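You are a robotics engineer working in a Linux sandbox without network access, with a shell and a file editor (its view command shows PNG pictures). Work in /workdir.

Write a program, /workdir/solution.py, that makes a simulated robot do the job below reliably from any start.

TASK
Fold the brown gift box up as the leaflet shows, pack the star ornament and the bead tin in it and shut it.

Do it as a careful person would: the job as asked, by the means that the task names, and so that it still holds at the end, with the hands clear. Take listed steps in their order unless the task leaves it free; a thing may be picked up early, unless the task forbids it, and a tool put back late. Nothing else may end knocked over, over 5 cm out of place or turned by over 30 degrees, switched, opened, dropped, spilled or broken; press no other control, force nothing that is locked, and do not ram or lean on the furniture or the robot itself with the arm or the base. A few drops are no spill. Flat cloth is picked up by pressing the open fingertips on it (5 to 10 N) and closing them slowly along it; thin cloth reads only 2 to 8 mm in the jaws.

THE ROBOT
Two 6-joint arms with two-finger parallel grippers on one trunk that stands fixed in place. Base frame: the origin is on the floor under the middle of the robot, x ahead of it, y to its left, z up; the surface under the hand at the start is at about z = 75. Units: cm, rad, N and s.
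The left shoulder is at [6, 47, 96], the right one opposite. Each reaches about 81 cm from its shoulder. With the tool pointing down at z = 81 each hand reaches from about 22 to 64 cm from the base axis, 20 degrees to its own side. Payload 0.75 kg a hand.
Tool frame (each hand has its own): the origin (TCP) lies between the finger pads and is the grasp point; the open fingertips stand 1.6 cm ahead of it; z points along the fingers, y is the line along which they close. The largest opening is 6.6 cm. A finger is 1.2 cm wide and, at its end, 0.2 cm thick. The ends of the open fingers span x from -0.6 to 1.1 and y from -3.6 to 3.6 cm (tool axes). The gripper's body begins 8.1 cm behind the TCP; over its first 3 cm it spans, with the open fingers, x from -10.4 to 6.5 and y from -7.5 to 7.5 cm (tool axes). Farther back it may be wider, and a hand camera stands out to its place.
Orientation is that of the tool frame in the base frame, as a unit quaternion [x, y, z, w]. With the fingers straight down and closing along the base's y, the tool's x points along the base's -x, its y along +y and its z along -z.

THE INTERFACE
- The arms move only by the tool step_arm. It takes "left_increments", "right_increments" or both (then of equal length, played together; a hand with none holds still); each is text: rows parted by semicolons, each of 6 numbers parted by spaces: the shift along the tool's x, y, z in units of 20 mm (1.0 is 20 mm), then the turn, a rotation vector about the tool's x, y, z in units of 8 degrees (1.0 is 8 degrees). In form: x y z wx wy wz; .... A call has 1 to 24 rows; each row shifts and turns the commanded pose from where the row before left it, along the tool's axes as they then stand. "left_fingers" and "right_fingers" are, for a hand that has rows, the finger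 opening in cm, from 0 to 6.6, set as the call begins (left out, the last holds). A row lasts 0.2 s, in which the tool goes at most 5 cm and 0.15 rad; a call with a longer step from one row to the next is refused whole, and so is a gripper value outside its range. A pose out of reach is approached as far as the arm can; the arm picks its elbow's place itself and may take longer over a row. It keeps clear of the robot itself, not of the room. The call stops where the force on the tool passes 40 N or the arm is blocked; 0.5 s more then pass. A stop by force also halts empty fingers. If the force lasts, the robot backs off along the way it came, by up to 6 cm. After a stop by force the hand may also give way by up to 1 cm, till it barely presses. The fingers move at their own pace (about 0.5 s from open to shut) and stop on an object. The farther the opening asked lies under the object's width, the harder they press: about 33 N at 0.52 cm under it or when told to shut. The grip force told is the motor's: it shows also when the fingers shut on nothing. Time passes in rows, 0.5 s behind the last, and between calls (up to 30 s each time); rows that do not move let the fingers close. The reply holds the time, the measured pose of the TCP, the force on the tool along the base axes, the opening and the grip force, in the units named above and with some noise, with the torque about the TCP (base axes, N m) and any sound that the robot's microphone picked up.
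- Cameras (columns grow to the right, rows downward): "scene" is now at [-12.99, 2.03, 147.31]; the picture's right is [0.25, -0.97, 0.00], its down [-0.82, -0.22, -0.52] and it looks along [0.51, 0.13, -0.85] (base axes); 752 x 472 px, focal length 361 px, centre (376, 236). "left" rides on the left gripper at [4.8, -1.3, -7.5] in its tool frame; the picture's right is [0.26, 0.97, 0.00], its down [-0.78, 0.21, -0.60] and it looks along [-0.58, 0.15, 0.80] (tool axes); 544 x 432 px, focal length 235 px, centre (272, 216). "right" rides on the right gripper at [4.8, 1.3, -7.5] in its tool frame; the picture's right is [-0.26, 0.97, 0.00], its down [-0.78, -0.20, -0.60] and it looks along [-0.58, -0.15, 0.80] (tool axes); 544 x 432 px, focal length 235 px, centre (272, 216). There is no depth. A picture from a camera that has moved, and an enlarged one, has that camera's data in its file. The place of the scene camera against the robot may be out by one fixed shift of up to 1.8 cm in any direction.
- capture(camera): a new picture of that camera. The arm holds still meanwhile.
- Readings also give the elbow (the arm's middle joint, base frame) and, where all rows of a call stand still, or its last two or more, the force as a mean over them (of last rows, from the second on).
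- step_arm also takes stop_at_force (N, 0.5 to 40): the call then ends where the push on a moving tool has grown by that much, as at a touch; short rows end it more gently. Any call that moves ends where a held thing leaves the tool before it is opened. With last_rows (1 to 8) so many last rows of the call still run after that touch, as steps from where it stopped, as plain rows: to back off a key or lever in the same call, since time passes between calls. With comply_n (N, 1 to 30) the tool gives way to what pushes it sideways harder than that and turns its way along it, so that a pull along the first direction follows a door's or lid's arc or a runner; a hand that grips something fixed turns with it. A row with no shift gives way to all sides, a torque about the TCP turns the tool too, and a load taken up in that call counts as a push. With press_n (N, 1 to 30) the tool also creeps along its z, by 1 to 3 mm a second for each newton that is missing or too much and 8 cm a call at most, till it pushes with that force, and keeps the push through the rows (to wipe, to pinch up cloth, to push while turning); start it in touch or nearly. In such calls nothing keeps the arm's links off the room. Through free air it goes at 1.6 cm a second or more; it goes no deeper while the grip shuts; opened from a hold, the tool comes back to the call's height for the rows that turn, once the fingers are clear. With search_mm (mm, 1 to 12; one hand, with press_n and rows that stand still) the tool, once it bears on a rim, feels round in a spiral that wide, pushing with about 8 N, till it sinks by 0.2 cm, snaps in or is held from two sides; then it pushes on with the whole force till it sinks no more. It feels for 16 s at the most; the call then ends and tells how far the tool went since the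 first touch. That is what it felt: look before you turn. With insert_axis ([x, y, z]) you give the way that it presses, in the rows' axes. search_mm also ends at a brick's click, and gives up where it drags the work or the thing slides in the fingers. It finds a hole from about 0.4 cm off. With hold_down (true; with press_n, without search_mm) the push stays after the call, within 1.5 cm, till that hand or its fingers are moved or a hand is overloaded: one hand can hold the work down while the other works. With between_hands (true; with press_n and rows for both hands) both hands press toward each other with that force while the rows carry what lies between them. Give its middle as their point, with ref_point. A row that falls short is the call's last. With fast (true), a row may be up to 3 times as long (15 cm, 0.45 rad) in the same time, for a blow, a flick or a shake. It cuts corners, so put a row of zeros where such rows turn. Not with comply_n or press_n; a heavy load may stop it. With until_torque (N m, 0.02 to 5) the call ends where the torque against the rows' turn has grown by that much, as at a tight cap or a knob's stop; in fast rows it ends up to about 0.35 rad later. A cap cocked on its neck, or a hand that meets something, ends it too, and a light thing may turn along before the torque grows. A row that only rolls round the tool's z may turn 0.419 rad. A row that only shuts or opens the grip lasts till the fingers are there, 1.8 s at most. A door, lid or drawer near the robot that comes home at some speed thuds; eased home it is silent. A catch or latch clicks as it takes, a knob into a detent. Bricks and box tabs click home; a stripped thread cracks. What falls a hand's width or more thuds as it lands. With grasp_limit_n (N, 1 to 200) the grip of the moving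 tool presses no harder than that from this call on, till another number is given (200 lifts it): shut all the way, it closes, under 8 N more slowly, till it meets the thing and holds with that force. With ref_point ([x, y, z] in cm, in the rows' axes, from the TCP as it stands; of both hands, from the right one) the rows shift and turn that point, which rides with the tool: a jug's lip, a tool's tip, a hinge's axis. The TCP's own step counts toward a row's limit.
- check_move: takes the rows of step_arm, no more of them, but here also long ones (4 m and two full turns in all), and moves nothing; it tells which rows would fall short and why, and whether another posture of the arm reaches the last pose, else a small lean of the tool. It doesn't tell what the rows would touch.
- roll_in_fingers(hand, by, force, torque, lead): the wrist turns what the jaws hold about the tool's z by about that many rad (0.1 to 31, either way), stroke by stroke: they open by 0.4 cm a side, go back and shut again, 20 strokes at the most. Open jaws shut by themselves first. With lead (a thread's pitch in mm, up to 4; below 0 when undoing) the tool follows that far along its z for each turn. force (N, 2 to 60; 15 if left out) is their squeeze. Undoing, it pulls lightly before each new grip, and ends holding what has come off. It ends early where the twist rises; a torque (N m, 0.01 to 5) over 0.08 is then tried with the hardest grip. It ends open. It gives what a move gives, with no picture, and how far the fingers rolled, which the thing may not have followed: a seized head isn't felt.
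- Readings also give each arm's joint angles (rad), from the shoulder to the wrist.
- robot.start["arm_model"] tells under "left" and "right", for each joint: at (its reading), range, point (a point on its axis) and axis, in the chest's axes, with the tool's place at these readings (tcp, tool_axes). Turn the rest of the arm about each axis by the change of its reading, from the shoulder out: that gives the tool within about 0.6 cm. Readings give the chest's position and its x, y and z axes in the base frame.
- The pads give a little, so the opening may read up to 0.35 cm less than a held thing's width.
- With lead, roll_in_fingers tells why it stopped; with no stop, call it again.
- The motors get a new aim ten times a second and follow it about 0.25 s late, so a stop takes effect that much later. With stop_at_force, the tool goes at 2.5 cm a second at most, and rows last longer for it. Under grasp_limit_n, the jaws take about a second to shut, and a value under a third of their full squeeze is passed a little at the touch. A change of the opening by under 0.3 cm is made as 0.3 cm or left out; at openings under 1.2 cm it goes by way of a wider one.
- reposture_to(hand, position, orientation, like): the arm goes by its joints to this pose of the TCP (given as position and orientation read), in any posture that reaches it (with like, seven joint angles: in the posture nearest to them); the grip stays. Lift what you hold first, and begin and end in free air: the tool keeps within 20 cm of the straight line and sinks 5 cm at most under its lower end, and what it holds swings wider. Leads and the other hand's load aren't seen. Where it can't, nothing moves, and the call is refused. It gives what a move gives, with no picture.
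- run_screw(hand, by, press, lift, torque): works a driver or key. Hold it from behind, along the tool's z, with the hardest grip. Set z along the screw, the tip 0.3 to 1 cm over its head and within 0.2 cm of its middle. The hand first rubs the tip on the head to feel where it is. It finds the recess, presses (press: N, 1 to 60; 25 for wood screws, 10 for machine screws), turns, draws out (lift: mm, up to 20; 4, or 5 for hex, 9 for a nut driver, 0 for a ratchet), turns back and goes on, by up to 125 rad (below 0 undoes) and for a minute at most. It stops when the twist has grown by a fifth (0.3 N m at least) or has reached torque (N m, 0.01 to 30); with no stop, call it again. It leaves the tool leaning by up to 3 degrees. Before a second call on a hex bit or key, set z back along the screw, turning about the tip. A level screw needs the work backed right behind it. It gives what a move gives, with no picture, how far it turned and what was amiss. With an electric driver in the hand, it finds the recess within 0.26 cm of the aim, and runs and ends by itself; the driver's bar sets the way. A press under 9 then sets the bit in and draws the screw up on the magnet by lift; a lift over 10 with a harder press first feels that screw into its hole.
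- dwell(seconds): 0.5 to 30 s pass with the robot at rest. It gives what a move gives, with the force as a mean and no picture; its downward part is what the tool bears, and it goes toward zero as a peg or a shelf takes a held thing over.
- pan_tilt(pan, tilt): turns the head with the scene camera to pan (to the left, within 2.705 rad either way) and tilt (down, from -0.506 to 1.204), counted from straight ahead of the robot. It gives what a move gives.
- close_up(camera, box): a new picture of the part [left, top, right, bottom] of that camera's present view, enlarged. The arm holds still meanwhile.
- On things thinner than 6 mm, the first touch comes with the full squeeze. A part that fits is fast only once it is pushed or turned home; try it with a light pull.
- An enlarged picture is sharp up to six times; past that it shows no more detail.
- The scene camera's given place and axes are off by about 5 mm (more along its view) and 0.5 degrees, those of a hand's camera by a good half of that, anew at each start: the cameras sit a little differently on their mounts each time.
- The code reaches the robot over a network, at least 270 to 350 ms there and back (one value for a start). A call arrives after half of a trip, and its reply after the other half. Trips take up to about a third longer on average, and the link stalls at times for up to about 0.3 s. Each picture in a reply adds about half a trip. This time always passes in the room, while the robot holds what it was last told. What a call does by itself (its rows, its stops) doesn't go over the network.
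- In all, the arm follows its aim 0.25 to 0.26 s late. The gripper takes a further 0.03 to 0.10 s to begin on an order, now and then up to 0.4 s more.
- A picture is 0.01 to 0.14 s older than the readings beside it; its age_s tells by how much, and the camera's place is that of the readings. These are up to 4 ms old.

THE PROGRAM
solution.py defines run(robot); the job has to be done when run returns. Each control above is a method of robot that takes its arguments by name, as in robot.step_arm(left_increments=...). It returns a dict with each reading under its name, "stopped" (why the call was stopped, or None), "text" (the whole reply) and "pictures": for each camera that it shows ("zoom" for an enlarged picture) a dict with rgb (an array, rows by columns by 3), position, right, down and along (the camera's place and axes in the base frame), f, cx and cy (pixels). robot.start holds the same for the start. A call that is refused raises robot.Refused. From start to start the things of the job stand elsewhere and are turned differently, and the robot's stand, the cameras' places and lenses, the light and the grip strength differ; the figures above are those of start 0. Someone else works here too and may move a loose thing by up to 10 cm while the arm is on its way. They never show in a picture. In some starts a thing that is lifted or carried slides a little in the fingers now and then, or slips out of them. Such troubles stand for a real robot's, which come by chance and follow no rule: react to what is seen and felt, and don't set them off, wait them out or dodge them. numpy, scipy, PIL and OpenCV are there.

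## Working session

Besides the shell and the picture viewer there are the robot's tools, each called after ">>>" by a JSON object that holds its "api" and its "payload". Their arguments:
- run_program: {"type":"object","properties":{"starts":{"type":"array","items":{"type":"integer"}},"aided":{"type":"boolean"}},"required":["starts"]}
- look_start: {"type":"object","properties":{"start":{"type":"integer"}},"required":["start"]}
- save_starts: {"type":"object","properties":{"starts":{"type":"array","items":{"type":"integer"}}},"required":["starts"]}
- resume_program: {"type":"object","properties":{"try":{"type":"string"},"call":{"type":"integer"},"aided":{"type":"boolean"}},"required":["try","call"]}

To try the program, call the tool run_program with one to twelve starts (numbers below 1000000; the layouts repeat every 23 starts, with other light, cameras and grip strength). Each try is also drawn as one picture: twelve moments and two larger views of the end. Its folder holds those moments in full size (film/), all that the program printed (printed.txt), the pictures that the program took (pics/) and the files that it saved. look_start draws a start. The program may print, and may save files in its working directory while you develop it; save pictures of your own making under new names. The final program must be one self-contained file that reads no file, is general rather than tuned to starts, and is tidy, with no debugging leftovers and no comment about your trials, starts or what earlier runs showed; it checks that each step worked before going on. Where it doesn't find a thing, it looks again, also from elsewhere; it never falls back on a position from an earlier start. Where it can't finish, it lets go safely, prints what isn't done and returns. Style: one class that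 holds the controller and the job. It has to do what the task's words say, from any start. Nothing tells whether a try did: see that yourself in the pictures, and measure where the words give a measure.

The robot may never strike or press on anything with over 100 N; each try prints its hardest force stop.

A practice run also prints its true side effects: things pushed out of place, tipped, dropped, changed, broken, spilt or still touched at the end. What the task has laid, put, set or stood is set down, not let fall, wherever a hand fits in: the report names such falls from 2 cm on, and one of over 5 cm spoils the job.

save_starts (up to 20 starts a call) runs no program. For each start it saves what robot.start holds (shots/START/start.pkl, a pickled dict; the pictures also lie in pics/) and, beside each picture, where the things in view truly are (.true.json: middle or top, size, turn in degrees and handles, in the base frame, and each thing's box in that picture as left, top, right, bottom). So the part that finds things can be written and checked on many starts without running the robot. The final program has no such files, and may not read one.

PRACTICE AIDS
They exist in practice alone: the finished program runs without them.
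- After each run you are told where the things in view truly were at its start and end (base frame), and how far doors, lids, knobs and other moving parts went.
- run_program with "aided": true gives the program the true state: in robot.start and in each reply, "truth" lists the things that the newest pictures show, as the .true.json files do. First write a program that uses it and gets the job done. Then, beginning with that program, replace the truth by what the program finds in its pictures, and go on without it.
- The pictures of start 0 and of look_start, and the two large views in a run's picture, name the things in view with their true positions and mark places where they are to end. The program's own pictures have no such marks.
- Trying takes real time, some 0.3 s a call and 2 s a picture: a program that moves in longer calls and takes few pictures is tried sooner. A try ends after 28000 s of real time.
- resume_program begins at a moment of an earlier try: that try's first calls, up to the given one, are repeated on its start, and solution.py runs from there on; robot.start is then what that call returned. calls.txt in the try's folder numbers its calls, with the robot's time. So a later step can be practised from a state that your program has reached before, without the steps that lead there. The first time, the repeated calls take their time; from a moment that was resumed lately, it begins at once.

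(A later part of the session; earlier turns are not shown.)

```bash
cd /workdir; cat src/a_geometry.py src/b_stages.py
```

```text
"""Fold the gift box, pack the star ornament and the bead tin in it, and shut it.

Lengths are in cm, forces in N, joint angles in rad, all other angles in degrees.
Poses are 4x4 matrices. The box frame lies on the mat under the middle of the base,
its y toward the front wall. A tip frame lies between the ends of the fingers and has
the tool's axes, give or take a half turn. All paths are tip frames in the box frame.
"""
import re
from functools import partial
from types import SimpleNamespace as Record

import cv2
import numpy as np
from scipy.spatial.distance import cdist
from scipy.spatial.transform import Rotation

# ---------------------------------------------------------------------------- poses and margins

BARRED = 20  # the cost of what cannot be done


def shift(x=0., y=0., z=0.):
    offset = np.stack(np.broadcast_arrays(x, y, z), -1)
    pose = np.tile(np.eye(4), offset.shape[:-1] + (1, 1))
    pose[..., :3, 3] = offset
    return pose


def sin(degrees):
    return np.sin(np.radians(degrees))


def cos(degrees):
    return np.cos(np.radians(degrees))


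def turn(axis, degrees):
    i, j = (axis + 1) % 3, (axis + 2) % 3
    pose = np.tile(np.eye(4), np.shape(degrees) + (1, 1))
    pose[..., i, i] = pose[..., j, j] = cos(degrees)
    pose[..., j, i], pose[..., i, j] = sin(degrees), -sin(degrees)
    return pose


def rx(degrees):
    return turn(0, degrees)


def ry(degrees):
    return turn(1, degrees)


def rz(degrees):
    return turn(2, degrees)


def twist(offset, rotation_vector):
    pose = shift(*offset)
    pose[:3, :3] = Rotation.from_rotvec(rotation_vector).as_matrix()
    return pose


def rotation_between(a, b):
    return Rotation.from_matrix(a[:3, :3].T @ b[:3, :3]).as_rotvec()


def blend(a, b, part):
    pose = a @ twist((0, 0, 0), part * rotation_between(a, b))
    pose[:3, 3] += part * (b[:3, 3] - a[:3, 3])
    return pose


def inverse(pose):
    return np.linalg.inv(pose)


def apply(pose, points):
    return np.asarray(points, float) @ np.swapaxes(pose[..., :3, :3], -1, -2) + pose[..., None, :3, 3]


def unit(vectors):
    return vectors / (np.linalg.norm(vectors, axis=-1, keepdims=True) + 1e-9)


def grid(*axes):
    return np.stack([axis.ravel() for axis in np.meshgrid(*axes, indexing='ij')], -1).astype(float)


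def lying(places, height):
    """The poses of things that lie at (x, y, yaw)."""
    return shift(places[..., 0], places[..., 1], height) @ rz(places[..., 2])


def place_of(pose):
    return np.array([pose[0, 3], pose[1, 3], np.degrees(np.arctan2(pose[1, 0], pose[0, 0]))])


def block(low, high, pose=np.eye(4)):
    return inverse(pose), np.array(low, float), np.array(high, float)


def clearance(centres, radii, blocks):
    """The least gap between a set of balls (the last axis but one) and any of the blocks."""
    points, gap = centres.reshape(-1, 3).T, np.full(centres.size // 3, 99.)
    for frame, low, high in blocks:
        beyond = np.abs(frame[:3, :3] @ points + (frame[:3, 3] - (low + high) / 2)[:, None]) - (high - low)[:, None] / 2
        gap = np.minimum(gap, np.linalg.norm(np.maximum(beyond, 0), axis=0) + np.minimum(beyond.max(0), 0))
    return (gap.reshape(centres.shape[:-1]) - radii).min(-1)


def shortfall(value, wanted):
    """A cost that rises as a margin sinks below what is wanted, and jumps where it is gone."""
    return 3 * np.clip(1 - value / wanted, 0, 1) ** 2 + np.where(value < 0, BARRED - 10 * value / wanted, 0)


# ---------------------------------------------------------------------------- the robot

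HANDS = ('left', 'right')
SHOULDER = {'left': np.array([6., 47., 96.]), 'right': np.array([6., -47., 96.])}
UPPER_ARM, FOREARM, HAND_LENGTH, CRANK = 30.585, 30., 19.98, .1958
JOINT_RANGE = np.array([(-3.05, 3.05), (-1.81, 1.22), (.2, 3.1), (-3.05, 3.05), (.24, 2.199), (-3.05, 3.05)])
JOINT_STIFFNESS = np.array([95, 230, 180, 55, 80, 20]) * 100.  # N cm per rad
WIDE = 6.6
DOWN = ry(180)
TIP_TO_TOOL = shift(-.38, 0, -1.6)
TIP_HALF_WIDTH = .53
PARKED = {'left': shift(26, 42, 104) @ DOWN, 'right': shift(26, -42, 104) @ DOWN}
# Balls (x, y, z, radius) in the tool frame that enclose the gripper's body and a shut finger.
BODY = np.array([(0, y, -9.6, 2) for y in (-6, -3, 0, 3, 6)]
                + [(4.8, 0, -7.7, 2), (-4, 0, -10.5, 2.6), (-8, 0, -10.5, 2.6),
                   (0, 0, -13, 3), (0, 0, -16.5, 3.3), (0, 0, -20, 3.5)])
FINGER = np.array([(.3, .7, -6, 1.6), (.3, .5, -3.5, 1.1), (.35, .3, -1.2, .8), (.38, .1, 1, .6)])
FOREARM_RADIUS = 3.8
ARM_GUARD = 1.5  # the robot lets the balls of two arms come no nearer


def forward(hand, joints):
    """The frames of the six joints, then that of the tool."""
    q = np.moveaxis(np.degrees(joints), -1, 0)
    crank = np.degrees(CRANK)
    links = (shift(*SHOULDER[hand]) @ rz(q[0]), ry(q[1] + crank), shift(z=UPPER_ARM) @ ry(q[2] - crank),
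             shift(z=FOREARM) @ rz(q[3]), ry(q[4]), rz(q[5]), shift(z=HAND_LENGTH))
    frames = [links[0]]
    for link in links[1:]:
        frames.append(frames[-1] @ link)
    return frames


def joint_axes(hand, joints):
    frames = forward(hand, joints)
    axes = [frame[:3, axis] for frame, axis in zip(frames, (2, 1, 1, 2, 1, 2))]
    return np.array([frame[:3, 3] for frame in frames[:6]]), np.array(axes)


def backward(hand, tool):
    """The joint angles for a tool pose, and by how much the arm could still stretch."""
    wrist = tool[..., :3, 3] - HAND_LENGTH * tool[..., :3, 2] - SHOULDER[hand]
    span = np.linalg.norm(wrist, axis=-1)
    slack = UPPER_ARM + FOREARM - span
    span = np.clip(span, 1, UPPER_ARM + FOREARM - 1e-6)
    slope = np.arctan2(np.hypot(wrist[..., 0], wrist[..., 1]), wrist[..., 2])
    upper = slope - np.arccos((UPPER_ARM ** 2 + span ** 2 - FOREARM ** 2) / (2 * UPPER_ARM * span))
    fore = slope + np.arccos((FOREARM ** 2 + span ** 2 - UPPER_ARM ** 2) / (2 * FOREARM * span))
    waist = np.arctan2(wrist[..., 1], wrist[..., 0])
    x, y, z = np.moveaxis(tool[..., :3, :3], (-2, -1), (0, 1))
    x, y = np.cos(waist) * x + np.sin(waist) * y, np.cos(waist) * y - np.sin(waist) * x
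    x, z = np.cos(fore) * x - np.sin(fore) * z, np.sin(fore) * x + np.cos(fore) * z
    return np.stack([waist, upper - CRANK, fore - upper + CRANK, np.arctan2(y[2], x[2]),
                     np.arccos(np.clip(z[2], -1, 1)), np.arctan2(z[1], -z[0])], -1), slack


def joint_margin(joints):
    """How far the joints are from their stops and the wrist from being straight; the elbow counts as slack."""
    margins = np.minimum(joints - JOINT_RANGE[:, 0], JOINT_RANGE[:, 1] - joints)
    return np.min([margins[..., joint] for joint in (0, 1, 3, 4, 5)], 0)


def increments(poses):
    """The rows of step_arm that lead from each pose to the next."""
    rows = (np.r_[(inverse(a) @ b)[:3, 3] / 2, np.degrees(rotation_between(a, b)) / 8] for a, b in zip(poses, poses[1:]))
    return ';'.join(' '.join(f'{number:.5f}' for number in row) for row in rows)


def hand_balls(opening):
    finger = FINGER + (0, opening / 2, 0, 0)
    return np.vstack([BODY, np.stack([finger, finger * (1, -1, 1, 1)], 1).reshape(-1, 4)])


def arm_balls(hand, tool, opening):
    """The centres and radii of balls that enclose a hand and its forearm."""
    balls = hand_balls(opening)
    elbow, wrist = (frame[..., None, :3, 3] for frame in forward(hand, backward(hand, tool)[0])[2:4])
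    forearm = wrist + (elbow - wrist) * np.linspace(.2, 1, 5)[:, None]
    return np.concatenate([forearm, apply(tool, balls[:, :3])], -2), np.r_[[FOREARM_RADIUS] * 5, balls[:, 3]]


def arm_gaps(mine, theirs):
    """The least gap between each of one arm's paths and each of the other's, both given as balls."""
    (centres, radii), (others, other_radii) = mine, theirs
    gaps = []
    for path in centres:
        distances = cdist(path.reshape(-1, 3), others.reshape(-1, 3)).reshape(path.shape[:2] + others.shape[:3])
        gaps.append(((distances.min(0) - radii[:, None, None, None]).min(0) - other_radii).min((1, 2)))
    return np.array(gaps)


# ---------------------------------------------------------------------------- the box

MAT_HEIGHT, CARD = 75., .3
TABLE = block((0, -199, 0), (199, 199, MAT_HEIGHT))
SIDES = {'right': -1, 'left': 1}


def box_panels():
    """Each panel has its hinge on its own x axis and runs out along y; `end` is the way of x toward its free end."""
    panels = {}

    def add(name, parent, heading, distance, outline, end=0):
        outline = np.array(outline, float)
        outline = outline * (end, 1) if end else np.vstack([outline, outline[::-1] * (-1, 1)])
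        panels[name] = Record(parent=parent, hinge=rz(heading) @ shift(y=distance), end=end,
                              outline=outline[::end or 1], length=outline[:, 1].max(),
                              chain=(panels[parent].chain if parent else ()) + (name,))

    add('base', None, 0, 0, [(7.65, -8.15), (7.65, 8.15)])
    add('front', 'base', 0, 8.15, [(7.65, 0), (7.8, .45), (7.8, 5.11)])
    add('top', 'front', 0, 5.11, [(7.35, 0), (7.35, .68)])
    add('inner', 'top', 0, .68, [(7.35, 0), (7.1, 4.88), (5.85, 4.88), (5.7, 5.18), (2.55, 5.18), (2.4, 4.88)])
    add('back', 'base', 180, 8.15, [(7.65, 0), (7.65, 5.11)])
    add('lid', 'back', 0, 5.11, [(7.25, 0), (7.25, 15.24)])
    add('flap', 'lid', 0, 15.24, [(6.8, 0), (5.6, 4.17)])
    for side, sign in SIDES.items():
        add(f'{side} side', 'base', -90 * sign, 7.65, [(7.83, 0), (7.83, 5.12)])
        add(f'{side} front ear', f'{side} side', 90 * sign, 7.82,
            [(.28, 0), (4.9, 0), (4.9, 4.08), (3.85, 6.01), (.28, 6.01)], sign)
        add(f'{side} back ear', f'{side} side', -90 * sign, 7.82,
            [(.28, 0), (4.9, 0), (4.9, 3.78), (3.9, 5.7), (.28, 5.7)], -sign)
        add(f'{side} wing', 'lid', 90 * sign, 7.18,
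            [(.54, 0), (14.54, 0), (12.84, 4.37), (5.15, 4.37), (3.24, 3.34), (1.69, 2.17), (.7, 1.02)], sign)
    return panels


PANELS = box_panels()
NAMES = list(PANELS)
# OUTLINES holds the corners of all panels; CARRIES[i, j] tells whether crease j moves panel i.
OUTLINES = np.array([np.pad(p.outline, ((0, 12 - len(p.outline)), (0, 0)), 'edge') for p in PANELS.values()])
CARRIES = np.array([[name in panel.chain for name in NAMES] for panel in PANELS.values()])


def carried_by(creases):
    return CARRIES[:, [NAMES.index(name) for name in creases]].any(1)


def panel_frame(name, shape):
    """The frame of a panel in the box frame; `shape` holds the angles of the creases."""
    frame = shift(z=CARD / 2)
    for link in PANELS[name].chain[1:]:
        frame = frame @ PANELS[link].hinge @ rx(shape.get(link, 0.))
    return frame


def panel_frames(shape):
    frames = {'base': shift(z=CARD / 2)}
    for name in NAMES[1:]:
        frames[name] = frames[PANELS[name].parent] @ PANELS[name].hinge @ rx(shape.get(name, 0.))
    return np.array(list(frames.values()))


def panel_blocks(shape, pose=np.eye(4), but=()):
    return [block((*panel.outline.min(0), -CARD / 2), (*panel.outline.max(0), CARD / 2), pose @ frame)
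            for (name, panel), frame in zip(PANELS.items(), panel_frames(shape)) if name not in but]


def outline_pieces(length=1.5):
    """The outlines of all panels, cut into short straight pieces."""
    pieces = []
    for index, (name, panel) in enumerate(PANELS.items()):
        hinges = [inverse(child.hinge) for child in PANELS.values() if child.parent == name]
        hinges += [np.eye(4)] if panel.parent else []
        for start, end in zip(panel.outline, np.roll(panel.outline, -1, 0)):
            size = np.linalg.norm(end - start)
            count = round(size / length) or int(size > .6)
            for k in range(count):
                centre = np.r_[start + (end - start) * (k + .5) / count, 0]
                crease = any(abs(apply(hinge, [centre])[0, 1]) < .1 for hinge in hinges)
                pieces.append((index, centre, np.r_[end - start, 0] / size, size / count, crease))
    panel, centre, along, size, crease = map(np.array, zip(*pieces))
    return Record(panel=panel, centre=centre, along=along, outward=np.cross(along, (0, 0, 1)), size=size, crease=crease)


PIECES = outline_pieces()


def rim_points(shape, inset=0.):
    """Points along the outlines of the panels, in the box frame."""
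    points = PIECES.centre - inset * PIECES.outward
    return apply(panel_frames(shape)[PIECES.panel], points[:, None])[:, 0]


# ---------------------------------------------------------------------------- the things to pack

BOARD_HEIGHT, THING_HEIGHT = .6, 1.7


def ring(radius, count, phase=0.):
    angles = phase + np.arange(count) * 360 / count
    return np.stack([radius * cos(angles), radius * sin(angles), np.full(count, THING_HEIGHT)], -1)


def marks(on, off):
    """Points of a top face that have the thing's colour and points that have not, with their weights."""
    on, off = np.vstack(on), np.vstack(off)
    return np.vstack([on, off]), np.r_[np.full(len(on), 1 / len(on)), np.full(len(off), -1 / len(off))]


# A point of the star lies on its y axis. `middle` is where the jaws meet, `seat` is the place in the box.
THINGS = {
    'star ornament': Record(
        colour='silver', turns=np.arange(0, 360, 72), middle=.55, width=(3.7, 5.7), seat=-3.3,
        marks=marks([ring(2.4, 5, 90), ring(1.9, 5, 81), ring(1.9, 5, 99), ring(1.2, 5, 126), ring(.6, 5)],
                    [ring(1.9, 5, 126), ring(2.4, 5, 74), ring(2.4, 5, 106), ring(3.2, 10, 90), ring(2.7, 5, 126)])),
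    'bead tin': Record(
        colour='red', turns=np.arange(0, 180, 20), middle=0., width=(4.1, 5.2), seat=3.3,
        marks=marks([ring(1.85, 16), ring(2.2, 16, 11)], [ring(1.3, 16), ring(2.7, 16, 11)])),
}

# ---------------------------------------------------------------------------- the hands' paths
#
# A path function gives tip frames. Its `way` holds the free choices (where along an edge, how far to
# lean), as single numbers when the path is run and as arrays when the planner weighs all of them.

CREASES = {'right side': rz(90) @ shift(y=7.65), 'left side': rz(-90) @ shift(y=7.65), 'inner': shift(y=13.5)}
LENGTHS = {'right side': 5.12, 'left side': 5.12, 'inner': 5.32}
ROLLED = ('front', 'top', 'inner')
EAR_BEND, WING_BEND, SIDE_BEND = 148, 158, 141
CURL = [(0, 8, 37), (0, 14, 46), (0, 18, 58), (0, 19, 72), (0, 19, 87)]
RAISE = [(12, 15, 79), (24, 15, 67), (36, 15, 55), (48, 15, 43)]
# The front, top and inner angles, the tool's lean, the jaws' opening, the push inward and downward.
ROLL = [(50, 3, 52, 45, 5.6, 0, 0), (68, 5, 58, 42, 5.6, 1, 0), (82, 6, 64, 34, 5.6, 1, 1), (87, 8, 78, 24, 5.6, 0, 2),
        (88, 10, 95, 15, 5.4, 0, 3), (88, 11, 112, 9, 3.3, 0, 3), (88, 13, 128, 4, 2.7, 0, 3),
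        (89, 17, 138, 0, 2.1, 0, 2), (90, 35, 130, 0, 1.6, 0, 2), (90, 55, 125, 0, .9, 0, 0)]
# The tilt of the whole box, then the back, lid and flap angles.
TILT = 25
ERECT = [(0, back, 8, -7) for back in np.linspace(45, 91, 24)]
CREASE_LID = [(0, 85, 22, 0), (0, 72, 45, 0), (0, 66, 55, 0), (0, 52, 28, 0)]
FOLD_FLAP = [(0, 41, 11, 30), (0, 39, 8, 60), (0, 36, 3, 90), (0, 33, 0, 120)]
LIFT_LID = [(0, 40, 4, 95), (0, 52, 8, 75), (0, 66, 10, 66)]
# The back and lid angles, how far up the lid the finger bears, the hand's slope and its push.
SWING = [(62, 12, 8.5, 23, 1.5), (78, 16, 6, 24, 2.5), (90, 18, 4.4, 24, 4), (91, 28, 4, 23, 6),
         (91, 40, 3.8, 30, 6), (91, 50, 3.7, 35, 5), (91, 60, 3.7, 40, 5)]
SWING_JAWS, TUCK_JAWS, TUCK_BEND, TUCK_SLOPE = 5.4, 3.4, 102, 50


def down(force):
    return np.array([0., 0., -force])


def face(angle):
    """The normal of a panel that has risen by this much from the front of the box; negative angles are for its back."""
    return np.array([0., -sin(angle), cos(angle)])


def pointing(lean, finger=0.):
    """Fingers down, the hand leaning toward x; the origin is at the finger that stands at y = `finger`."""
    return ry(lean) @ DOWN @ shift(y=-finger)


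def back_off(tip, distance):
    return tip @ shift(z=-distance)


def above(tip, height):
    return shift(z=height) @ tip


def astride(name, way, across, height, roll=0., finger=0.):
    """The jaws square to a crease of the flat card, one finger `across` beyond it."""
    corner = shift(z=TIP_HALF_WIDTH * np.abs(sin(way.lean)))
    return CREASES[name] @ shift(way.along, across, height) @ rx(roll) @ corner @ pointing(way.lean, finger)


def clasp(name, shape, along, out, lean, skew=0.):
    """The jaws on both faces of a panel."""
    return panel_frame(name, shape) @ shift(along, out) @ rx(skew - 90) @ pointing(lean)


def side_grip(name, way, angle, out=3.):
    return clasp(name, {name: angle}, way.along, out, way.lean, min(0, 133 - angle))


def ear_grip(name, way, angle, side=86.):
    """The jaws come down on an ear as if its side stood nearly upright, which it then will."""
    ear = PANELS[name]
    tip, upright = (clasp(name, {name: angle, ear.parent: slope}, 2.9 * ear.end, 3.4, ear.end * (90 + way.lean))
                    for slope in (side, max(side, 86)))
    return shift(*(tip - upright)[..., :3, 3].T) @ upright


def inner_grip(way, angles):
    shape = dict(zip(ROLLED, angles))
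    return clasp('inner', shape, way.along, 3.2, way.lean, max(0, 45 - sum(angles)))


def front_push(way, angle, out=4.4):
    return panel_frame('front', {'front': angle}) @ shift(way.along, out, -.25) @ rx(-angle - 45) @ pointing(way.lean)


def rolling(way, front, top, inner, lean, opening, *_):
    """The inner finger on the inner wall, the outer one in front of the front wall."""
    contact = panel_frame('inner', dict(front=front, top=top, inner=inner)) @ shift(way.along, 3.7, -CARD / 2)
    return contact @ rx(-front - top - inner - lean) @ pointing(way.lean, -opening / 2)


def over_ears(way, shape):
    """The open jaws on the sloping corners of both back ears."""
    corners = []
    for side in ('left', 'right'):
        name = f'{side} back ear'
        slope = np.linspace((3.9 * PANELS[name].end, 5.7, 0), (4.9 * PANELS[name].end, 3.78, 0), 40)
        slope = apply(panel_frame(name, shape), slope)
        corners.append(slope[np.abs(np.abs(slope[:, 0]) - 3.4).argmin()])
    return shift(*np.mean(corners, 0)) @ rx(way.lean) @ rz(90) @ DOWN


def finger_on(way, height):
    """Shut fingers on a spot, the hand leaning toward a heading and spun about its axis."""
    return (shift(way.x, way.y, height) @ rz(way.heading) @ ry(way.lean) @ rz(way.spin - way.heading) @ DOWN)


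def front_grip(way, height=2.):
    return back_off(shift(way.along, 7.82, 2) @ pointing(way.lean), height - 2)


def tilted(tilt):
    """The box tipped up on its front edge."""
    return shift(y=8.3) @ rx(-tilt) @ shift(y=-8.3)


def lowering(back=0., lid=0., flap=0.):
    """The box sinks back from its tilt while the flap stays up, which begins to raise the back wall."""
    tilt = max(0, TILT - back - .8 * lid)
    return [(tilt * (1 - k), back - 2 + (47 - back) * k, lid + (8 - lid) * min(1, 3 * k), flap - (7 + flap) * min(1, 4 * k))
            for k in np.linspace(0, 1, 24)]


def flap_grip(way, tilt, back, lid, flap):
    return tilted(tilt) @ clasp('flap', dict(back=back, lid=lid, flap=flap), way.along, 1.8, way.lean)


def wing_grip(name, way, shape, angle):
    end = PANELS[name].end
    return clasp(name, {**shape, name: angle}, 11.5 * end, 3.25, end * (90 - way.lean))


def thing_grip(thing, way, height=.35):
    """In the frame of the thing."""
    corner = height + TIP_HALF_WIDTH * np.abs(sin(way.lean))
    return rz(way.turn) @ shift(0, thing.middle, corner) @ pointing(way.lean)


def seated(thing, way, height=0.):
    return shift(thing.seat, -.2, CARD + height) @ rz(way.heading - way.turn) @ thing_grip(thing, way)


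def top_press(way):
    return shift(way.along, 7.35, 5.6) @ rz(way.spin) @ DOWN


def front_press(way):
    return shift(way.along, 7.6, 5.55) @ rz(way.heading) @ rx(-50) @ DOWN


def lid_push(way, back, lid, out, slope, *_, gap=0.):
    """The upper finger on the lid, the lower one behind the back wall."""
    contact = panel_frame('lid', dict(back=back, lid=lid)) @ shift(0, out, -CARD / 2 - gap)
    return shift(*contact[:3, 3]) @ rx(90 - slope) @ pointing(way.lean, SWING_JAWS / 2)


def tucking(way, name, lid, flap, out, slope=TUCK_SLOPE, gap=0.):
    """The lower finger on the flap, or the upper one on the lid."""
    contact = panel_frame(name, dict(back=90, lid=lid, flap=flap)) @ shift(0, out, -CARD / 2 - gap)
    finger = TUCK_JAWS / 2 if name == 'flap' else -TUCK_JAWS / 2
    return shift(*contact[:3, 3]) @ rx(slope - 90) @ pointing(way.lean, finger)


def tuck_force(lid, flap, out, rest):
    """The push that bends the flap from its rest; it aims at the lid's hinge, so that the lid stays."""
    frame = panel_frame('flap', dict(back=90, lid=lid, flap=flap))
    aim = unit(panel_frame('lid', dict(back=90))[:3, 3] - apply(frame, [(0, out, 0)])[0])
    return aim * .42 * max(0, flap - rest) / out / (aim @ frame[:3, 2])


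# ---------------------------------------------------------------------------- the stages of the job


def task(path, cost, shape=None, touched=(), opening=1., slack=.5, **choices):
    """One hand's part in a stage: the tool frames of every way to do it, and what each costs by itself.

    The hand has to keep clear of a box of this `shape`, and to keep `slack` of its reach in reserve.
    """
    choices['flip'] = (0, 180)
    values = grid(*choices.values())
    ways = Record(**dict(zip(choices, values.T)))
    tools = np.stack([tip @ rz(ways.flip) @ TIP_TO_TOOL for tip in path(ways)], 1)
    costs = cost(ways) + shortfall((apply(tools, BODY[:, :3])[..., 2] - BODY[:, 3]).min((1, 2)) - .5, 2.5)
    if shape is not None:
        balls = hand_balls(opening)[:-2]
        gap = clearance(apply(tools, balls[:, :3]), balls[:, 3], panel_blocks(shape, but=touched)).min(-1)
        costs += 3 * np.maximum(0, .9 - gap) + 10 * (gap < -.3)
    return Record(names=list(choices), values=values, tools=tools, costs=costs, opening=opening, slack=slack)


def way_of(task, lead, option):
    return Record(hand=HANDS[lead], index=(lead, option), **dict(zip(task.names, task.values[option])))


def plain(way):
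    return np.abs(way.lean) / 25 + np.abs(getattr(way, 'along', 0)) / 12


def leans(limit, step=10):
    return np.arange(-limit, limit + 1, step)


def pressing(shape, xs, ys, height=CARD, slack=1., spins=(0, 45, 90, 135)):
    """A shut hand that bears on the card."""
    return task(lambda way: [back_off(finger_on(way, height), 3), finger_on(way, height)],
                lambda way: way.lean / 35 + np.abs(way.x) / 30, shape, ('base',), 0, slack,
                x=xs, y=ys, lean=(4, 20, 34, 46), heading=range(0, 360, 45), spin=spins)


def holding_front(tilt=0):
    return task(lambda way: [front_grip(way, 6.5), front_grip(way), tilted(tilt) @ front_grip(way)], plain,
                along=(-4, 0, 4), lean=leans(40))


def carrying(name, angle):
    return task(lambda way: [back_off(side_grip(name, way, angle), 4.6), side_grip(name, way, angle)], plain,
                along=(-3, 0, 3), lean=leans(40, 20))


def fetching(thing, pose, shape=None):
    """Take a thing that lies at a pose in the box frame and, if the box's shape is given, set it down in the box."""
    def path(way):
        grip = pose @ thing_grip(thing, way)
        return [back_off(grip, 7), grip, above(grip, 6.2)] + ([seated(thing, way, 6.3), seated(thing, way)] if shape else [])

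    return task(path, plain, shape, ('base',), 5.8, turn=thing.turns, lean=leans(40), heading=range(0, 360, 30))


def ear_task(name, shape):
    return task(lambda way: [back_off(ear_grip(name, way, shape.get(name, 0), 78), 4.6)]
                + [ear_grip(name, way, angle) for angle in np.linspace(shape.get(name, 0), EAR_BEND, 7)]
                + [back_off(ear_grip(name, way, 86), 4)], plain, lean=leans(24, 6))


def pinch_task(name, along, lean):
    return task(lambda way: [astride(name, way, 2, 5)] + [astride(name, way, -.5, .3, roll, -2.8) for roll in (-8, 20, 40)],
                plain, opening=6, slack=1.2, along=along, lean=lean)


def job_stages():
    """The stages in their order, each with the shape that the box then has and the tasks of the hands.

    One hand leads with the first task. The other does the second meanwhile, and a third once the first has ended.
    """
    stages, shape = {}, {}

    def add(key, *tasks, then=None):
        stages[key] = Record(shape=dict(shape), tasks=tasks, used=np.zeros((2, len(tasks[0].costs))))
        shape.update(then or {})

    for name in ('right side', 'left side'):
        choices = dict(along=(-6, -3, 0, 3, 6), lean=leans(30, 7.5))
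        add(('pinch', name), pinch_task(name, **choices), then={name: 80})
        add(('bend', name), task(lambda way: [side_grip(name, way, angle, 2.5) for angle in np.linspace(82, SIDE_BEND, 5)],
                                 plain, **choices))
    for name in ('right back ear', 'left back ear'):
        add(('ear', name), ear_task(name, shape), pressing(shape, (-4, 4), (5, 11, 17)), then={name: 85})
    add(('pinch', 'inner'), pinch_task('inner', (-1.2, 0, 1.2), leans(30, 7.5)), then=dict(top=3, inner=30))
    for name in ('right front ear', 'left front ear'):
        add(('ear', name), ear_task(name, shape), pressing(shape, (-4, 4), (-22, -15, -3, 11)), then={name: 85})
    choices = dict(along=(-1, 0, 1), lean=leans(40, 8))
    add(('curl',), task(lambda way: [back_off(inner_grip(way, CURL[0]), 4.4)] + [inner_grip(way, k) for k in CURL[:3]], plain, **choices),
        then=dict(top=18, inner=58))
    add(('raise',), task(lambda way: [inner_grip(way, k) for k in (CURL[2], CURL[-1], RAISE[1], RAISE[-1])], plain, **choices),
        pressing(shape, (-3, 0, 3), (-4, 0)), then=dict(front=26, top=3, inner=52))
    add(('push',), task(lambda way: [front_push(way, 15, 8)] + [front_push(way, angle) for angle in (15, 50, 86)], plain,
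                        along=(-4, 0, 4), lean=leans(40)),
        pressing(shape, (-3, 0, 3), (-4, 0)), then=dict(front=49))
    add(('roll',), task(lambda way: [shift(y=2.5) @ rolling(way, *ROLL[0])] + [rolling(way, *k) for k in ROLL[1::2]], plain,
                        opening=3, along=(-5, -2.5, 0, 2.5, 5), lean=leans(40)),
        task(lambda way: [above(over_ears(way, shape), 3), over_ears(way, shape)], plain, opening=WIDE, slack=1.5,
             lean=(-10, 0, 10, 20, 30)),
        pressing(None, (-6, -4, 4, 6), (7.5,), 5.8, 2.5, (45, 90, 135)),
        then={'front': 90, 'top': 90, 'inner': 90, 'right side': 90, 'left side': 90})
    for name in ('right back ear', 'left back ear'):
        add(('ear again', name), ear_task(name, shape), holding_front())
    add(('back',), task(lambda way: [back_off(flap_grip(way, *lowering()[0]), 7)]
                        + [flap_grip(way, *k) for k in lowering()[::7] + ERECT[11::12] + CREASE_LID[1:]], plain,
                        along=(-3, 0, 3), lean=leans(40)),
        holding_front(TILT), then=dict(back=41, lid=12))
    for name in ('right wing', 'left wing'):
        add(('wing', name), task(lambda way: [back_off(wing_grip(name, way, shape, 0), 4)]
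                                 + [wing_grip(name, way, shape, angle) for angle in np.linspace(0, WING_BEND, 7)]
                                 + [back_off(wing_grip(name, way, shape, 90), 4)], lambda way: np.abs(way.lean - 24) / 12,
                                 shape, (name, 'flap', 'lid'), lean=(14, 19, 24, 30, 36)),
            holding_front(), then={name: 90})
    add(('flap',), task(lambda way: [back_off(flap_grip(way, 0, 41, 11, -9), 5), flap_grip(way, 0, 41, 11, -9)]
                        + [flap_grip(way, *k) for k in FOLD_FLAP + LIFT_LID[-1:]] + [back_off(flap_grip(way, 0, 44, 12, 68), 4)], plain,
                        {**shape, 'back': 35, 'lid': 5}, ('flap',), .3, along=(-4, -2, 0, 2, 4), lean=leans(40, 8)),
        holding_front(), then=dict(back=39, lid=13, flap=65))
    for name, thing in THINGS.items():
        add(('seat', name), task(lambda way: [seated(thing, way), seated(thing, way, 6)], plain, shape, ('base',), 5.8,
                                 turn=(0,), lean=leans(40), heading=range(0, 360, 30)))
    add(('shut',), task(lambda way: [back_off(lid_push(way, 37, 13, 11.5, 18, gap=1.2), 2.5)] + [lid_push(way, *k) for k in SWING[::2]], plain,
                        opening=SWING_JAWS, lean=leans(40)),
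        task(lambda way: [top_press(way), front_press(way), shift(0, 4, 7) @ front_press(way)],
             lambda way: np.abs(way.heading) / 25, opening=0, along=(0,), heading=leans(30, 15), spin=(-60, 60)),
        task(lambda way: [back_off(tucking(way, 'flap', 50, 65, 2.3), 3), tucking(way, 'flap', 50, TUCK_BEND, 2.3),
                          tucking(way, 'flap', 80, TUCK_BEND, 2.5), tucking(way, 'lid', 81, 0, 12.9, 75),
                          tucking(way, 'lid', 90, 0, 12.7, 90)], plain, opening=TUCK_JAWS, lean=leans(30)))
    return stages
```

```bash
cd /workdir; cat src/c_control.py src/e_planner.py
```

```text
# ---------------------------------------------------------------------------- the program

# The estimate holds the box's place, its creases, and the errors of each camera and of the arm that bears it.
PLACE, ANGLES = slice(0, 3), slice(3, 17)
ERRORS = {'left': slice(17, 29), 'right': slice(29, 41), 'scene': slice(41, 47)}
ARM_DOUBT = (.35, .35, .3, .008, .008, .008, .012, .01, .01, .04, .03, .03)
ARM_DRIFT = (.05,) * 3 + (.001,) * 9
SCENE_DOUBT = (1.2,) * 3 + (.01,) * 3
LEAST_MATCH, LENIENCY = .25, 4.5
MOVE_COST = 2


class GiftBoxJob:
    """The controller of both arms, the eyes, the planner and the steps of the job.

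    A step that goes wrong raises RuntimeError; the hands then let go, the box is looked at and the step is tried anew.
    """

    def __init__(self, robot):
        self.robot, self.reply = robot, robot.start
        self.state = np.zeros(47)
        self.spread = np.diag(np.r_[5, 5, 10, [.3] * 14, ARM_DOUBT, ARM_DOUBT, SCENE_DOUBT] ** 2)
        self.unsure = {}
        self.arms = {hand: Record(command=self.reading(hand), aim=self.joints(hand), trend=np.zeros(6), bias=np.zeros(6),
                                  load=np.zeros(3), flip=0., gripping=False, holding=False, mount=None)
                     for hand in HANDS}
        self.engaged, self.clicks = [], 0
        self.head = self.mat = self.places = None
        self.obstacles, self.clutter, self.things = [], [], {}
        self.stages, self.chosen = job_stages(), None

    # ------------------------------------------------------------------------ the estimate

    def box(self):
        return lying(self.state[PLACE], MAT_HEIGHT)

    def shape(self):
        return dict(zip(NAMES[1:], self.state[ANGLES]))

    def angle(self, *names):
        return sum(self.shape()[name] for name in names)

    def doubt(self, index, deviation):
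        index = np.arange(len(self.state))[index]
        self.spread[index, index] += np.square(deviation)

    def expect(self, angles):
        """Note where creases should come to rest; the next look checks them over their whole range."""
        for name, angle in angles.items():
            self.unsure.setdefault(name, self.angle(name))
            self.state[ANGLES][NAMES.index(name) - 1] = angle

    # ------------------------------------------------------------------------ the arms

    def reading(self, hand):
        pose = shift(*self.reply[f'{hand}_position'])
        pose[:3, :3] = Rotation.from_quat(self.reply[f'{hand}_orientation']).as_matrix()
        return pose

    def joints(self, hand):
        return backward(hand, self.reading(hand))[0]

    def opening(self, hand):
        return self.reply[f'{hand}_opening']

    def tool(self, hand, joints):
        """Where the tool truly is at these joint readings."""
        error = self.state[ERRORS[hand]]
        return shift(*error[:3]) @ forward(hand, joints + error[6:])[-1]

    def solve(self, hand, tool):
        error = self.state[ERRORS[hand]]
        joints, slack = backward(hand, shift(*-error[:3]) @ tool)
        return joints - error[6:], slack

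    def attainable(self, hand, tool):
        joints, slack = self.solve(hand, tool)
        return slack > .25 and joint_margin(joints) > .01

    def tool_for(self, hand, tip):
        return self.box() @ tip @ rz(self.arms[hand].flip) @ TIP_TO_TOOL

    def tip(self, hand, measured=False):
        """The tip frame that a hand aims at, or has got to."""
        tool = self.tool(hand, self.joints(hand) if measured else self.arms[hand].aim)
        return inverse(self.box()) @ tool @ inverse(rz(self.arms[hand].flip) @ TIP_TO_TOOL)

    def interpolate(self, hand, steps, pace, swing):
        """Joint angles and forces, row by row, for steps that are tip frames or pairs of one and a force."""
        arm = self.arms[hand]
        rows, pose, load = [(arm.aim, arm.load)], self.tool(hand, arm.aim), arm.load
        for step in steps:
            tip, force = step if isinstance(step, tuple) else (step, np.zeros(3))
            goal, force = self.tool_for(hand, tip), self.box()[:3, :3] @ force
            count = max(np.linalg.norm(goal[:3, 3] - pose[:3, 3]) / pace, np.linalg.norm(force - load) / 6,
                        np.degrees(np.linalg.norm(rotation_between(pose, goal))) / swing, 1)
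            for part in np.linspace(0, 1, int(np.ceil(count - .05)) + 1)[1:]:
                between = blend(pose, goal, part)
                joints = self.solve(hand, between)[0]
                if not self.attainable(hand, between) or np.abs(joints - rows[-1][0]).max() > 1:
                    raise RuntimeError(f'the {hand} arm cannot reach that far')
                rows.append((joints, load + part * (force - load)))
            pose, load = goal, force
        return rows[1:]

    def compensate(self, hand, joints, force):
        """The pose to command so that the soft, sticking joints reach their aim and bear the force."""
        arm = self.arms[hand]
        change = joints - arm.aim
        arm.aim, arm.load, arm.trend = joints, force, np.clip(arm.trend + change / .002, -1, 1)
        points, axes = joint_axes(hand, joints)
        place = forward(hand, joints)[-1][:3, 3]
        give = np.cross(axes, place - points) @ force / JOINT_STIFFNESS
        friction = np.array([4, .25 * np.hypot(*(place - SHOULDER[hand])[:2]), 7.5, 3, 2, 6]) * 1e-3
        held = np.clip(np.abs(give) / friction, 0, 1) * (np.abs(change) < .002)
        return forward(hand, joints - arm.bias + give + friction * arm.trend * (1 - held))[-1]

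    def call(self, control, **arguments):
        try:
            reply = getattr(self.robot, control)(**arguments)
        except self.robot.Refused as refusal:
            raise RuntimeError(f'{control} was refused: {refusal}') from None
        self.reply = {**self.reply, **reply}
        self.clicks += reply['text'].count('click')
        return reply

    def pause(self, seconds):
        self.call('dwell', seconds=seconds)

    def forget_command(self, hand):
        arm = self.arms[hand]
        arm.command, arm.aim, arm.trend, arm.load = self.reading(hand), self.joints(hand), np.zeros(6), np.zeros(3)

    def send(self, commands, jaws, **options):
        """Play the commanded poses of one or both hands together; card that is only pushed may slide off the fingers."""
        last, rows = {hand: self.arms[hand].command for hand in commands}, []
        for index in range(max(map(len, commands.values()))):
            goals = {hand: poses[min(index, len(poses) - 1)] for hand, poses in commands.items()}
            count = 1 + int(max(max(np.linalg.norm((goals[hand] - last[hand])[:3, 3]) / 4.9,
                                    np.linalg.norm(rotation_between(last[hand], goals[hand])) / .147) for hand in goals))
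            rows += [{hand: blend(last[hand], goals[hand], (k + 1) / count) for hand in goals} for k in range(count)]
            last = goals
        options.update({f'{hand}_fingers': float(np.clip(width, 0, WIDE)) for hand, width in jaws.items() if width is not None})
        for first in range(0, len(rows), 24):
            for hand in commands:
                poses = [row[hand] for row in rows[first:first + 24]]
                options[f'{hand}_increments'] = increments([self.arms[hand].command] + poses)
                self.arms[hand].command = poses[-1]
            reply = self.call('step_arm', **options)
            slip = re.search(r'row (\d+) \((\w+) hand\): the held thing left', reply['stopped'] or '')
            if slip and not self.arms[slip[2]].holding:
                for hand in commands:
                    self.arms[hand].command = self.reading(hand)
                return self.send({hand: [row[hand] for row in rows[first + int(slip[1]) - 1:]] for hand in commands}, jaws, **options)
            halted = [hand for hand in commands if reply['stopped'] or f'{hand} hand out of reach' in reply['text']]
            for hand in halted:
                self.forget_command(hand)
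            if halted:
                raise RuntimeError(reply['stopped'] or 'a move fell short')

    def play(self, rows, jaws, free=False, **options):
        before = {hand: self.arms[hand].aim for hand in rows}
        self.send({hand: [self.compensate(hand, *row) for row in rows[hand]] for hand in rows}, jaws, **options)
        for hand in rows if free else ():
            arm = self.arms[hand]
            miss = np.clip(self.joints(hand) - arm.aim, -.02, .02) * (np.abs(arm.aim - before[hand]) > .01)
            arm.bias = np.clip(arm.bias + .4 * miss, -.04, .04)

    def go(self, hand, *steps, jaws=None, pace=3., swing=6.5, wait=0, **options):
        """Move one hand; `free` tells that it ends in free air, where its steady miss can be learnt."""
        rows = self.interpolate(hand, steps, pace, swing)
        self.play({hand: rows + rows[-1:] * wait}, {hand: jaws}, **options)

    def go_together(self, paths, pace=3., swing=6.5):
        self.play({hand: self.interpolate(hand, steps, pace, swing) for hand, steps in paths.items()}, {})

    def settle(self, hand, *steps, jaws=None):
        """Move through free air and take out what miss is left."""
        arm = self.arms[hand]
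        self.go(hand, *steps, jaws=jaws, free=True)
        self.engaged += [hand] * (hand not in self.engaged)
        for _ in range(3):
            if np.linalg.norm((self.tip(hand, True) - self.tip(hand))[:3, 3]) < .15:
                break
            miss, bias = self.joints(hand) - arm.aim, arm.bias
            arm.trend = np.where(np.abs(miss) > .002, -np.sign(miss), arm.trend)
            arm.bias = bias + .8 * miss
            self.go(hand, steps[-1])
            arm.bias = bias + .3 * miss

    def grip(self, hand, jaws, rows=3, force=200):
        self.send({hand: [self.arms[hand].command] * rows}, {hand: jaws}, grasp_limit_n=force)

    def seize(self, hand, least=.1, most=.6, force=200):
        """Shut the jaws and make sure that what they hold is as thick as it should be."""
        self.arms[hand].gripping = True
        self.grip(hand, 0, 3 if force > 30 else 8, force)
        if not least < self.opening(hand) < most:
            raise RuntimeError(f'the {hand} jaws hold {self.opening(hand):.1f} cm')
        self.arms[hand].holding = True

    def elbow_room(self, hand, tools, opening):
        """How much nearer to the other arm a hand in these poses might come."""
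        other = HANDS[1 - HANDS.index(hand)]
        centres, radii = arm_balls(hand, tools, opening)
        others, other_radii = arm_balls(other, self.tool(other, self.arms[other].aim), self.opening(other))
        gaps = cdist(centres.reshape(-1, 3), others).reshape(centres.shape[:-1] + (-1,)) - other_radii - radii[:, None]
        return gaps.min((-1, -2)) - ARM_GUARD

    def withdraw(self, hand, distance=4.5):
        """Let go and back out along the fingers, as far as there is room."""
        arm = self.arms[hand]
        if hand not in self.engaged:
            return
        tip, jaws = self.tip(hand), max(2.5, self.opening(hand) + 1.6) if arm.gripping else None
        exits = [pose for pose in [back_off(tip, distance * part) for part in (1, .75, .5)] + [above(tip, 2)]
                 if self.attainable(hand, self.tool_for(hand, pose))]
        arm.gripping = arm.holding = False
        self.engaged.remove(hand)
        if exits:
            clear = max(exits, key=lambda pose: min(.5, self.elbow_room(hand, self.tool_for(hand, pose), jaws or 0)))
            self.go(hand, *[tip] * (2 if jaws else 1), clear, jaws=jaws, free=True)
        else:
            self.grip(hand, jaws)

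    def travel(self, hand, goal, jaws=None):
        """Take the tool to a pose by the shortest of some joint-space routes that keeps clear of everything."""
        self.withdraw(hand)
        if not self.attainable(hand, goal):
            raise RuntimeError(f'the {hand} arm cannot reach that far')
        arm = self.arms[hand]

        def escapes(pose):
            home = unit(SHOULDER[hand][:2] - pose[:2, 3])
            poses = [shift(*home * back, up) @ pose for up, back in ((0, 0), (3, 0), (3, 4), (7, 2), (8, 9), (14, 6), (20, 14))]
            return [self.solve(hand, pose)[0] for pose in poses if self.attainable(hand, pose)]

        end = self.solve(hand, goal)[0]
        starts, ends = escapes(self.tool(hand, arm.aim)) or [arm.aim], escapes(goal)
        routes = np.array([(arm.aim, a, middle, b, end) for a in starts for b in ends
                           for middle in ((a + b) / 2, self.solve(hand, PARKED[hand])[0])])
        samples = np.concatenate([np.linspace(routes[:, k], routes[:, k + 1], count, axis=1)[:, 1:]
                                  for k, count in enumerate((4, 9, 9, 4))], 1)
        tools, opening = self.tool(hand, samples), max(self.opening(hand), jaws or 0)
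        between = self.elbow_room(hand, tools, opening)
        solids = [TABLE] + self.obstacles + panel_blocks(self.shape(), self.box())
        solids += panel_blocks({**self.shape(), **self.unsure}, self.box(), np.array(NAMES)[~carried_by(self.unsure)])
        gap = np.minimum(between, clearance(*arm_balls(hand, tools, opening), solids))
        length = np.linalg.norm(np.diff(routes, axis=1), axis=-1).sum(-1)
        for best in np.argsort(length + .1 * (np.maximum(0, 3 - gap) ** 2).sum(-1) + 5 * np.maximum(0, 1 - gap.min(-1)))[:12]:
            if between[best].min() > 2 or self.allowed(hand, samples[best, 2:]):
                break
        else:
            raise RuntimeError(f'the {hand} arm has the other in its way')
        rows = [joints for a, b in zip(routes[best], routes[best, 1:])
                for joints in np.linspace(a, b, int(np.ceil(np.linalg.norm((b - a) * (1.5, 1.5, 1.2, 1, 1, 1)) / .125 - .01)) + 1)[1:]]
        self.play({hand: [(joints, np.zeros(3)) for joints in rows or [end]]}, {hand: jaws}, free=True)

    def allowed(self, hand, path):
        """Whether the robot's own guard lets a hand pass through these joint angles."""
        arm = self.arms[hand]
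        rows = increments([arm.command, *forward(hand, path - arm.bias)[-1]])
        try:
            return 'other arm' not in self.robot.check_move(**{f'{hand}_increments': rows})['text']
        except self.robot.Refused:
            return False

    def parked(self, hand):
        return np.linalg.norm((self.tool(hand, self.arms[hand].aim) - PARKED[hand])[:3, 3]) < 4

    def park(self, hand):
        if not self.parked(hand):
            self.travel(hand, PARKED[hand])

    # ------------------------------------------------------------------------ the planner

    def strain(self, hand, places, task, obstacles=None):
        """What each way of doing a task costs a hand, with the box at each of the places."""
        balls, costs = hand_balls(task.opening), []
        for some in np.array_split(places, task.tools.size * len(places) // 500000 + 1):
            tools = lying(some, MAT_HEIGHT)[:, None, None] @ task.tools
            joints, slack = self.solve(hand, tools)
            cost = (task.costs + shortfall(joint_margin(joints).min(-1) - .03, .25) + shortfall(slack.min(-1) - task.slack, 2.5)
                    + .1 * np.abs(joints[..., 5]).max(-1) + BARRED * (np.abs(np.diff(joints, axis=-2)) > 3.3).any((-1, -2)))
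            viable = cost < BARRED
            centres = apply(tools[viable], balls[:, :3])
            off_mat = ((centres[..., -2:, 0] < self.mat[0, 0] + 1) & (centres[..., -2:, 2] < MAT_HEIGHT + 1.3)).any((-1, -2))
            cost[viable] += shortfall(clearance(centres, balls[:, 3], obstacles or self.obstacles).min(-1) + .2, 1.5) + BARRED * off_mat
            costs.append(cost)
        return np.vstack(costs)

    def crowding(self, places, shape):
        """What it costs that the box comes near other things, or that its base leaves the mat."""
        rim = apply(lying(places, MAT_HEIGHT), rim_points(shape))
        return (shortfall(clearance(rim, 0, self.obstacles) - .3, 1.2)
                + shortfall(rim[..., PIECES.panel == 0, 0].min(-1) - self.mat[0, 0] + 3.5, 3.5))

    def passage(self):
        """What it costs to slide the box to each of the places."""
        here = self.state[PLACE]
        costs = self.crowding(np.linspace(here, self.places, 6), self.shape())
        return np.maximum(0, costs[1:].max(0) - costs[0]) + np.linalg.norm((self.places - here) / (20, 20, 60), axis=1)

    def weigh(self, key, places):
        """The cost of a stage for each place of the box, leading hand and way, and the other hand's best ways."""
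        first, *others = self.stages[key].tasks
        costs = np.stack([self.strain(hand, places, first) for hand in HANDS], 1)
        partners = np.zeros((len(others),) + costs.shape, np.int16)
        middle = lying(places.mean(0), MAT_HEIGHT)
        for lead, (hand, other) in enumerate((HANDS, HANDS[::-1])):
            for number, task in enumerate(others):
                helping = self.strain(other, places, task)
                mine, theirs = (part.min(0) < part.min() + 6 for part in (costs[:, lead], helping))
                clash = shortfall(arm_gaps(arm_balls(hand, middle @ first.tools[mine, -number:], first.opening),
                                           arm_balls(other, middle @ task.tools[theirs], task.opening)) - ARM_GUARD, 3.5)
                costs[:, lead, ~mine] += BARRED
                for row, offers in enumerate(helping[:, theirs]):
                    costs[row, lead, mine] += (clash + offers).min(1)
                    partners[number, row, lead, mine] = np.flatnonzero(theirs)[(clash + offers).argmin(1)]
        return costs, partners

    def plan(self):
        """Work out, from the last stage backward, what each place of the box is worth for the rest of the job."""
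        (near, right), (_, left) = self.mat
        places = grid(np.arange(near + 6, near + 23, 2), np.arange(max(right + 15, -28), min(left - 15, 28), 1.5),
                      180 * round(self.state[2] / 180) + np.arange(-37.5, 55, 7.5))
        crowding = {key: self.crowding(places, stage.shape) for key, stage in self.stages.items()}
        self.places = places[np.min(list(crowding.values()), 0) < BARRED]
        later = np.zeros(len(self.places))
        for key, stage in reversed(self.stages.items()):
            crowding = self.crowding(self.places, stage.shape)
            stage.later, stage.table = later, np.full((len(self.places),) + stage.used.shape, 3. * BARRED)
            stage.table[crowding < BARRED] = self.weigh(key, self.places[crowding < BARRED])[0]
            stage.table += crowding[:, None, None]
            worth = stage.table.min((1, 2)) + later
            later = np.minimum(worth - worth.min(), MOVE_COST)

    def choose(self, key, extra=0., held=None):
        """The hands and ways for a stage with the box where it is, and their cost; a way that has failed loses favour."""
        stage = self.stages[key]
        costs, partners = self.weigh(key, self.state[None, PLACE])
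        costs = costs[0] + extra + stage.used
        lead, option = held.index if held else np.unravel_index(costs.argmin(), costs.shape)
        ways = [way_of(stage.tasks[0], lead, option)]
        ways += [way_of(task, 1 - lead, partner[0, lead, option]) for task, partner in zip(stage.tasks[1:], partners)]
        return ways, costs[lead, option]

    def begin(self, key, extra=0.):
        """Move the box first if that pays, then share the stage's tasks out between the hands."""
        stage = self.stages[key]
        worth = (stage.table + extra).min((1, 2)) + stage.later
        for price in (MOVE_COST, 3 * MOVE_COST, BARRED, None):
            ways, cost = self.choose(key, extra)
            nearest = np.linalg.norm((self.places - self.state[PLACE]) / (1, 1, 4), axis=1).argmin()
            if price is None or not self.move_box(worth, cost + stage.later[nearest] - price):
                break
        self.chosen = key, ways[0].index
        return ways

    def move_box(self, worth, bid):
        """Take the box by a standing wall to a better place, if there is one that is worth less than the bid."""
        walls = ['front'] if self.locked() else [name for name in ('right side', 'left side') if self.angle(name) > 62]
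        if worth.min() >= bid or not walls:
            return False
        self.survey()
        worth, offers = worth + self.passage(), []
        for name in walls:
            grips = holding_front() if name == 'front' else carrying(name, self.angle(name))
            for lead, hand in enumerate(HANDS):
                effort = np.maximum(self.strain(hand, self.places, grips), self.strain(hand, self.state[None, PLACE], grips))
                costs = (worth[:, None] + effort / 3 + BARRED * (effort > BARRED)).min(0)
                offers.append((costs.min(), name, way_of(grips, lead, costs.argmin())))
        cost, name, way = min(offers, key=lambda offer: offer[0])
        if cost >= bid + 1:
            return False
        if name == 'front':
            self.hold_front(way)
        else:
            self.take(way, lambda: side_grip(name, way, self.angle(name)))
        self.haul(way.hand, worth - self.passage())
        self.review()
        return True

    def haul(self, hand, worth, lift=.3):
        """Slide the box, held by a wall, to the best of the places that this grip can take it to."""
        tip, here = self.tip(hand), self.state[PLACE].copy()
        tool = tip @ rz(self.arms[hand].flip) @ TIP_TO_TOOL
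        grip = Record(tools=np.array([[tool, back_off(tool, 4)]]), costs=0, opening=1, slack=.5)
        effort = self.strain(hand, self.places, grip)[:, 0]
        swing = np.abs(self.solve(hand, lying(self.places, MAT_HEIGHT) @ tool)[0] - self.arms[hand].aim).max(1)
        there = self.places[np.argmin(worth + self.passage() + effort / 3 + BARRED * ((effort > BARRED) | (swing > 2.5)))]
        path = inverse(self.box()) @ lying(np.linspace(here, there, 4), MAT_HEIGHT) @ tip
        try:
            self.go(hand, *above(path, lift), path[-1], pace=1.5, swing=4)
        finally:
            moved = inverse(self.box()) @ self.tool(hand, self.arms[hand].aim) @ inverse(tool)
            self.state[PLACE] = np.r_[place_of(self.box() @ moved)[:2], here[2] + place_of(moved)[2]]
```

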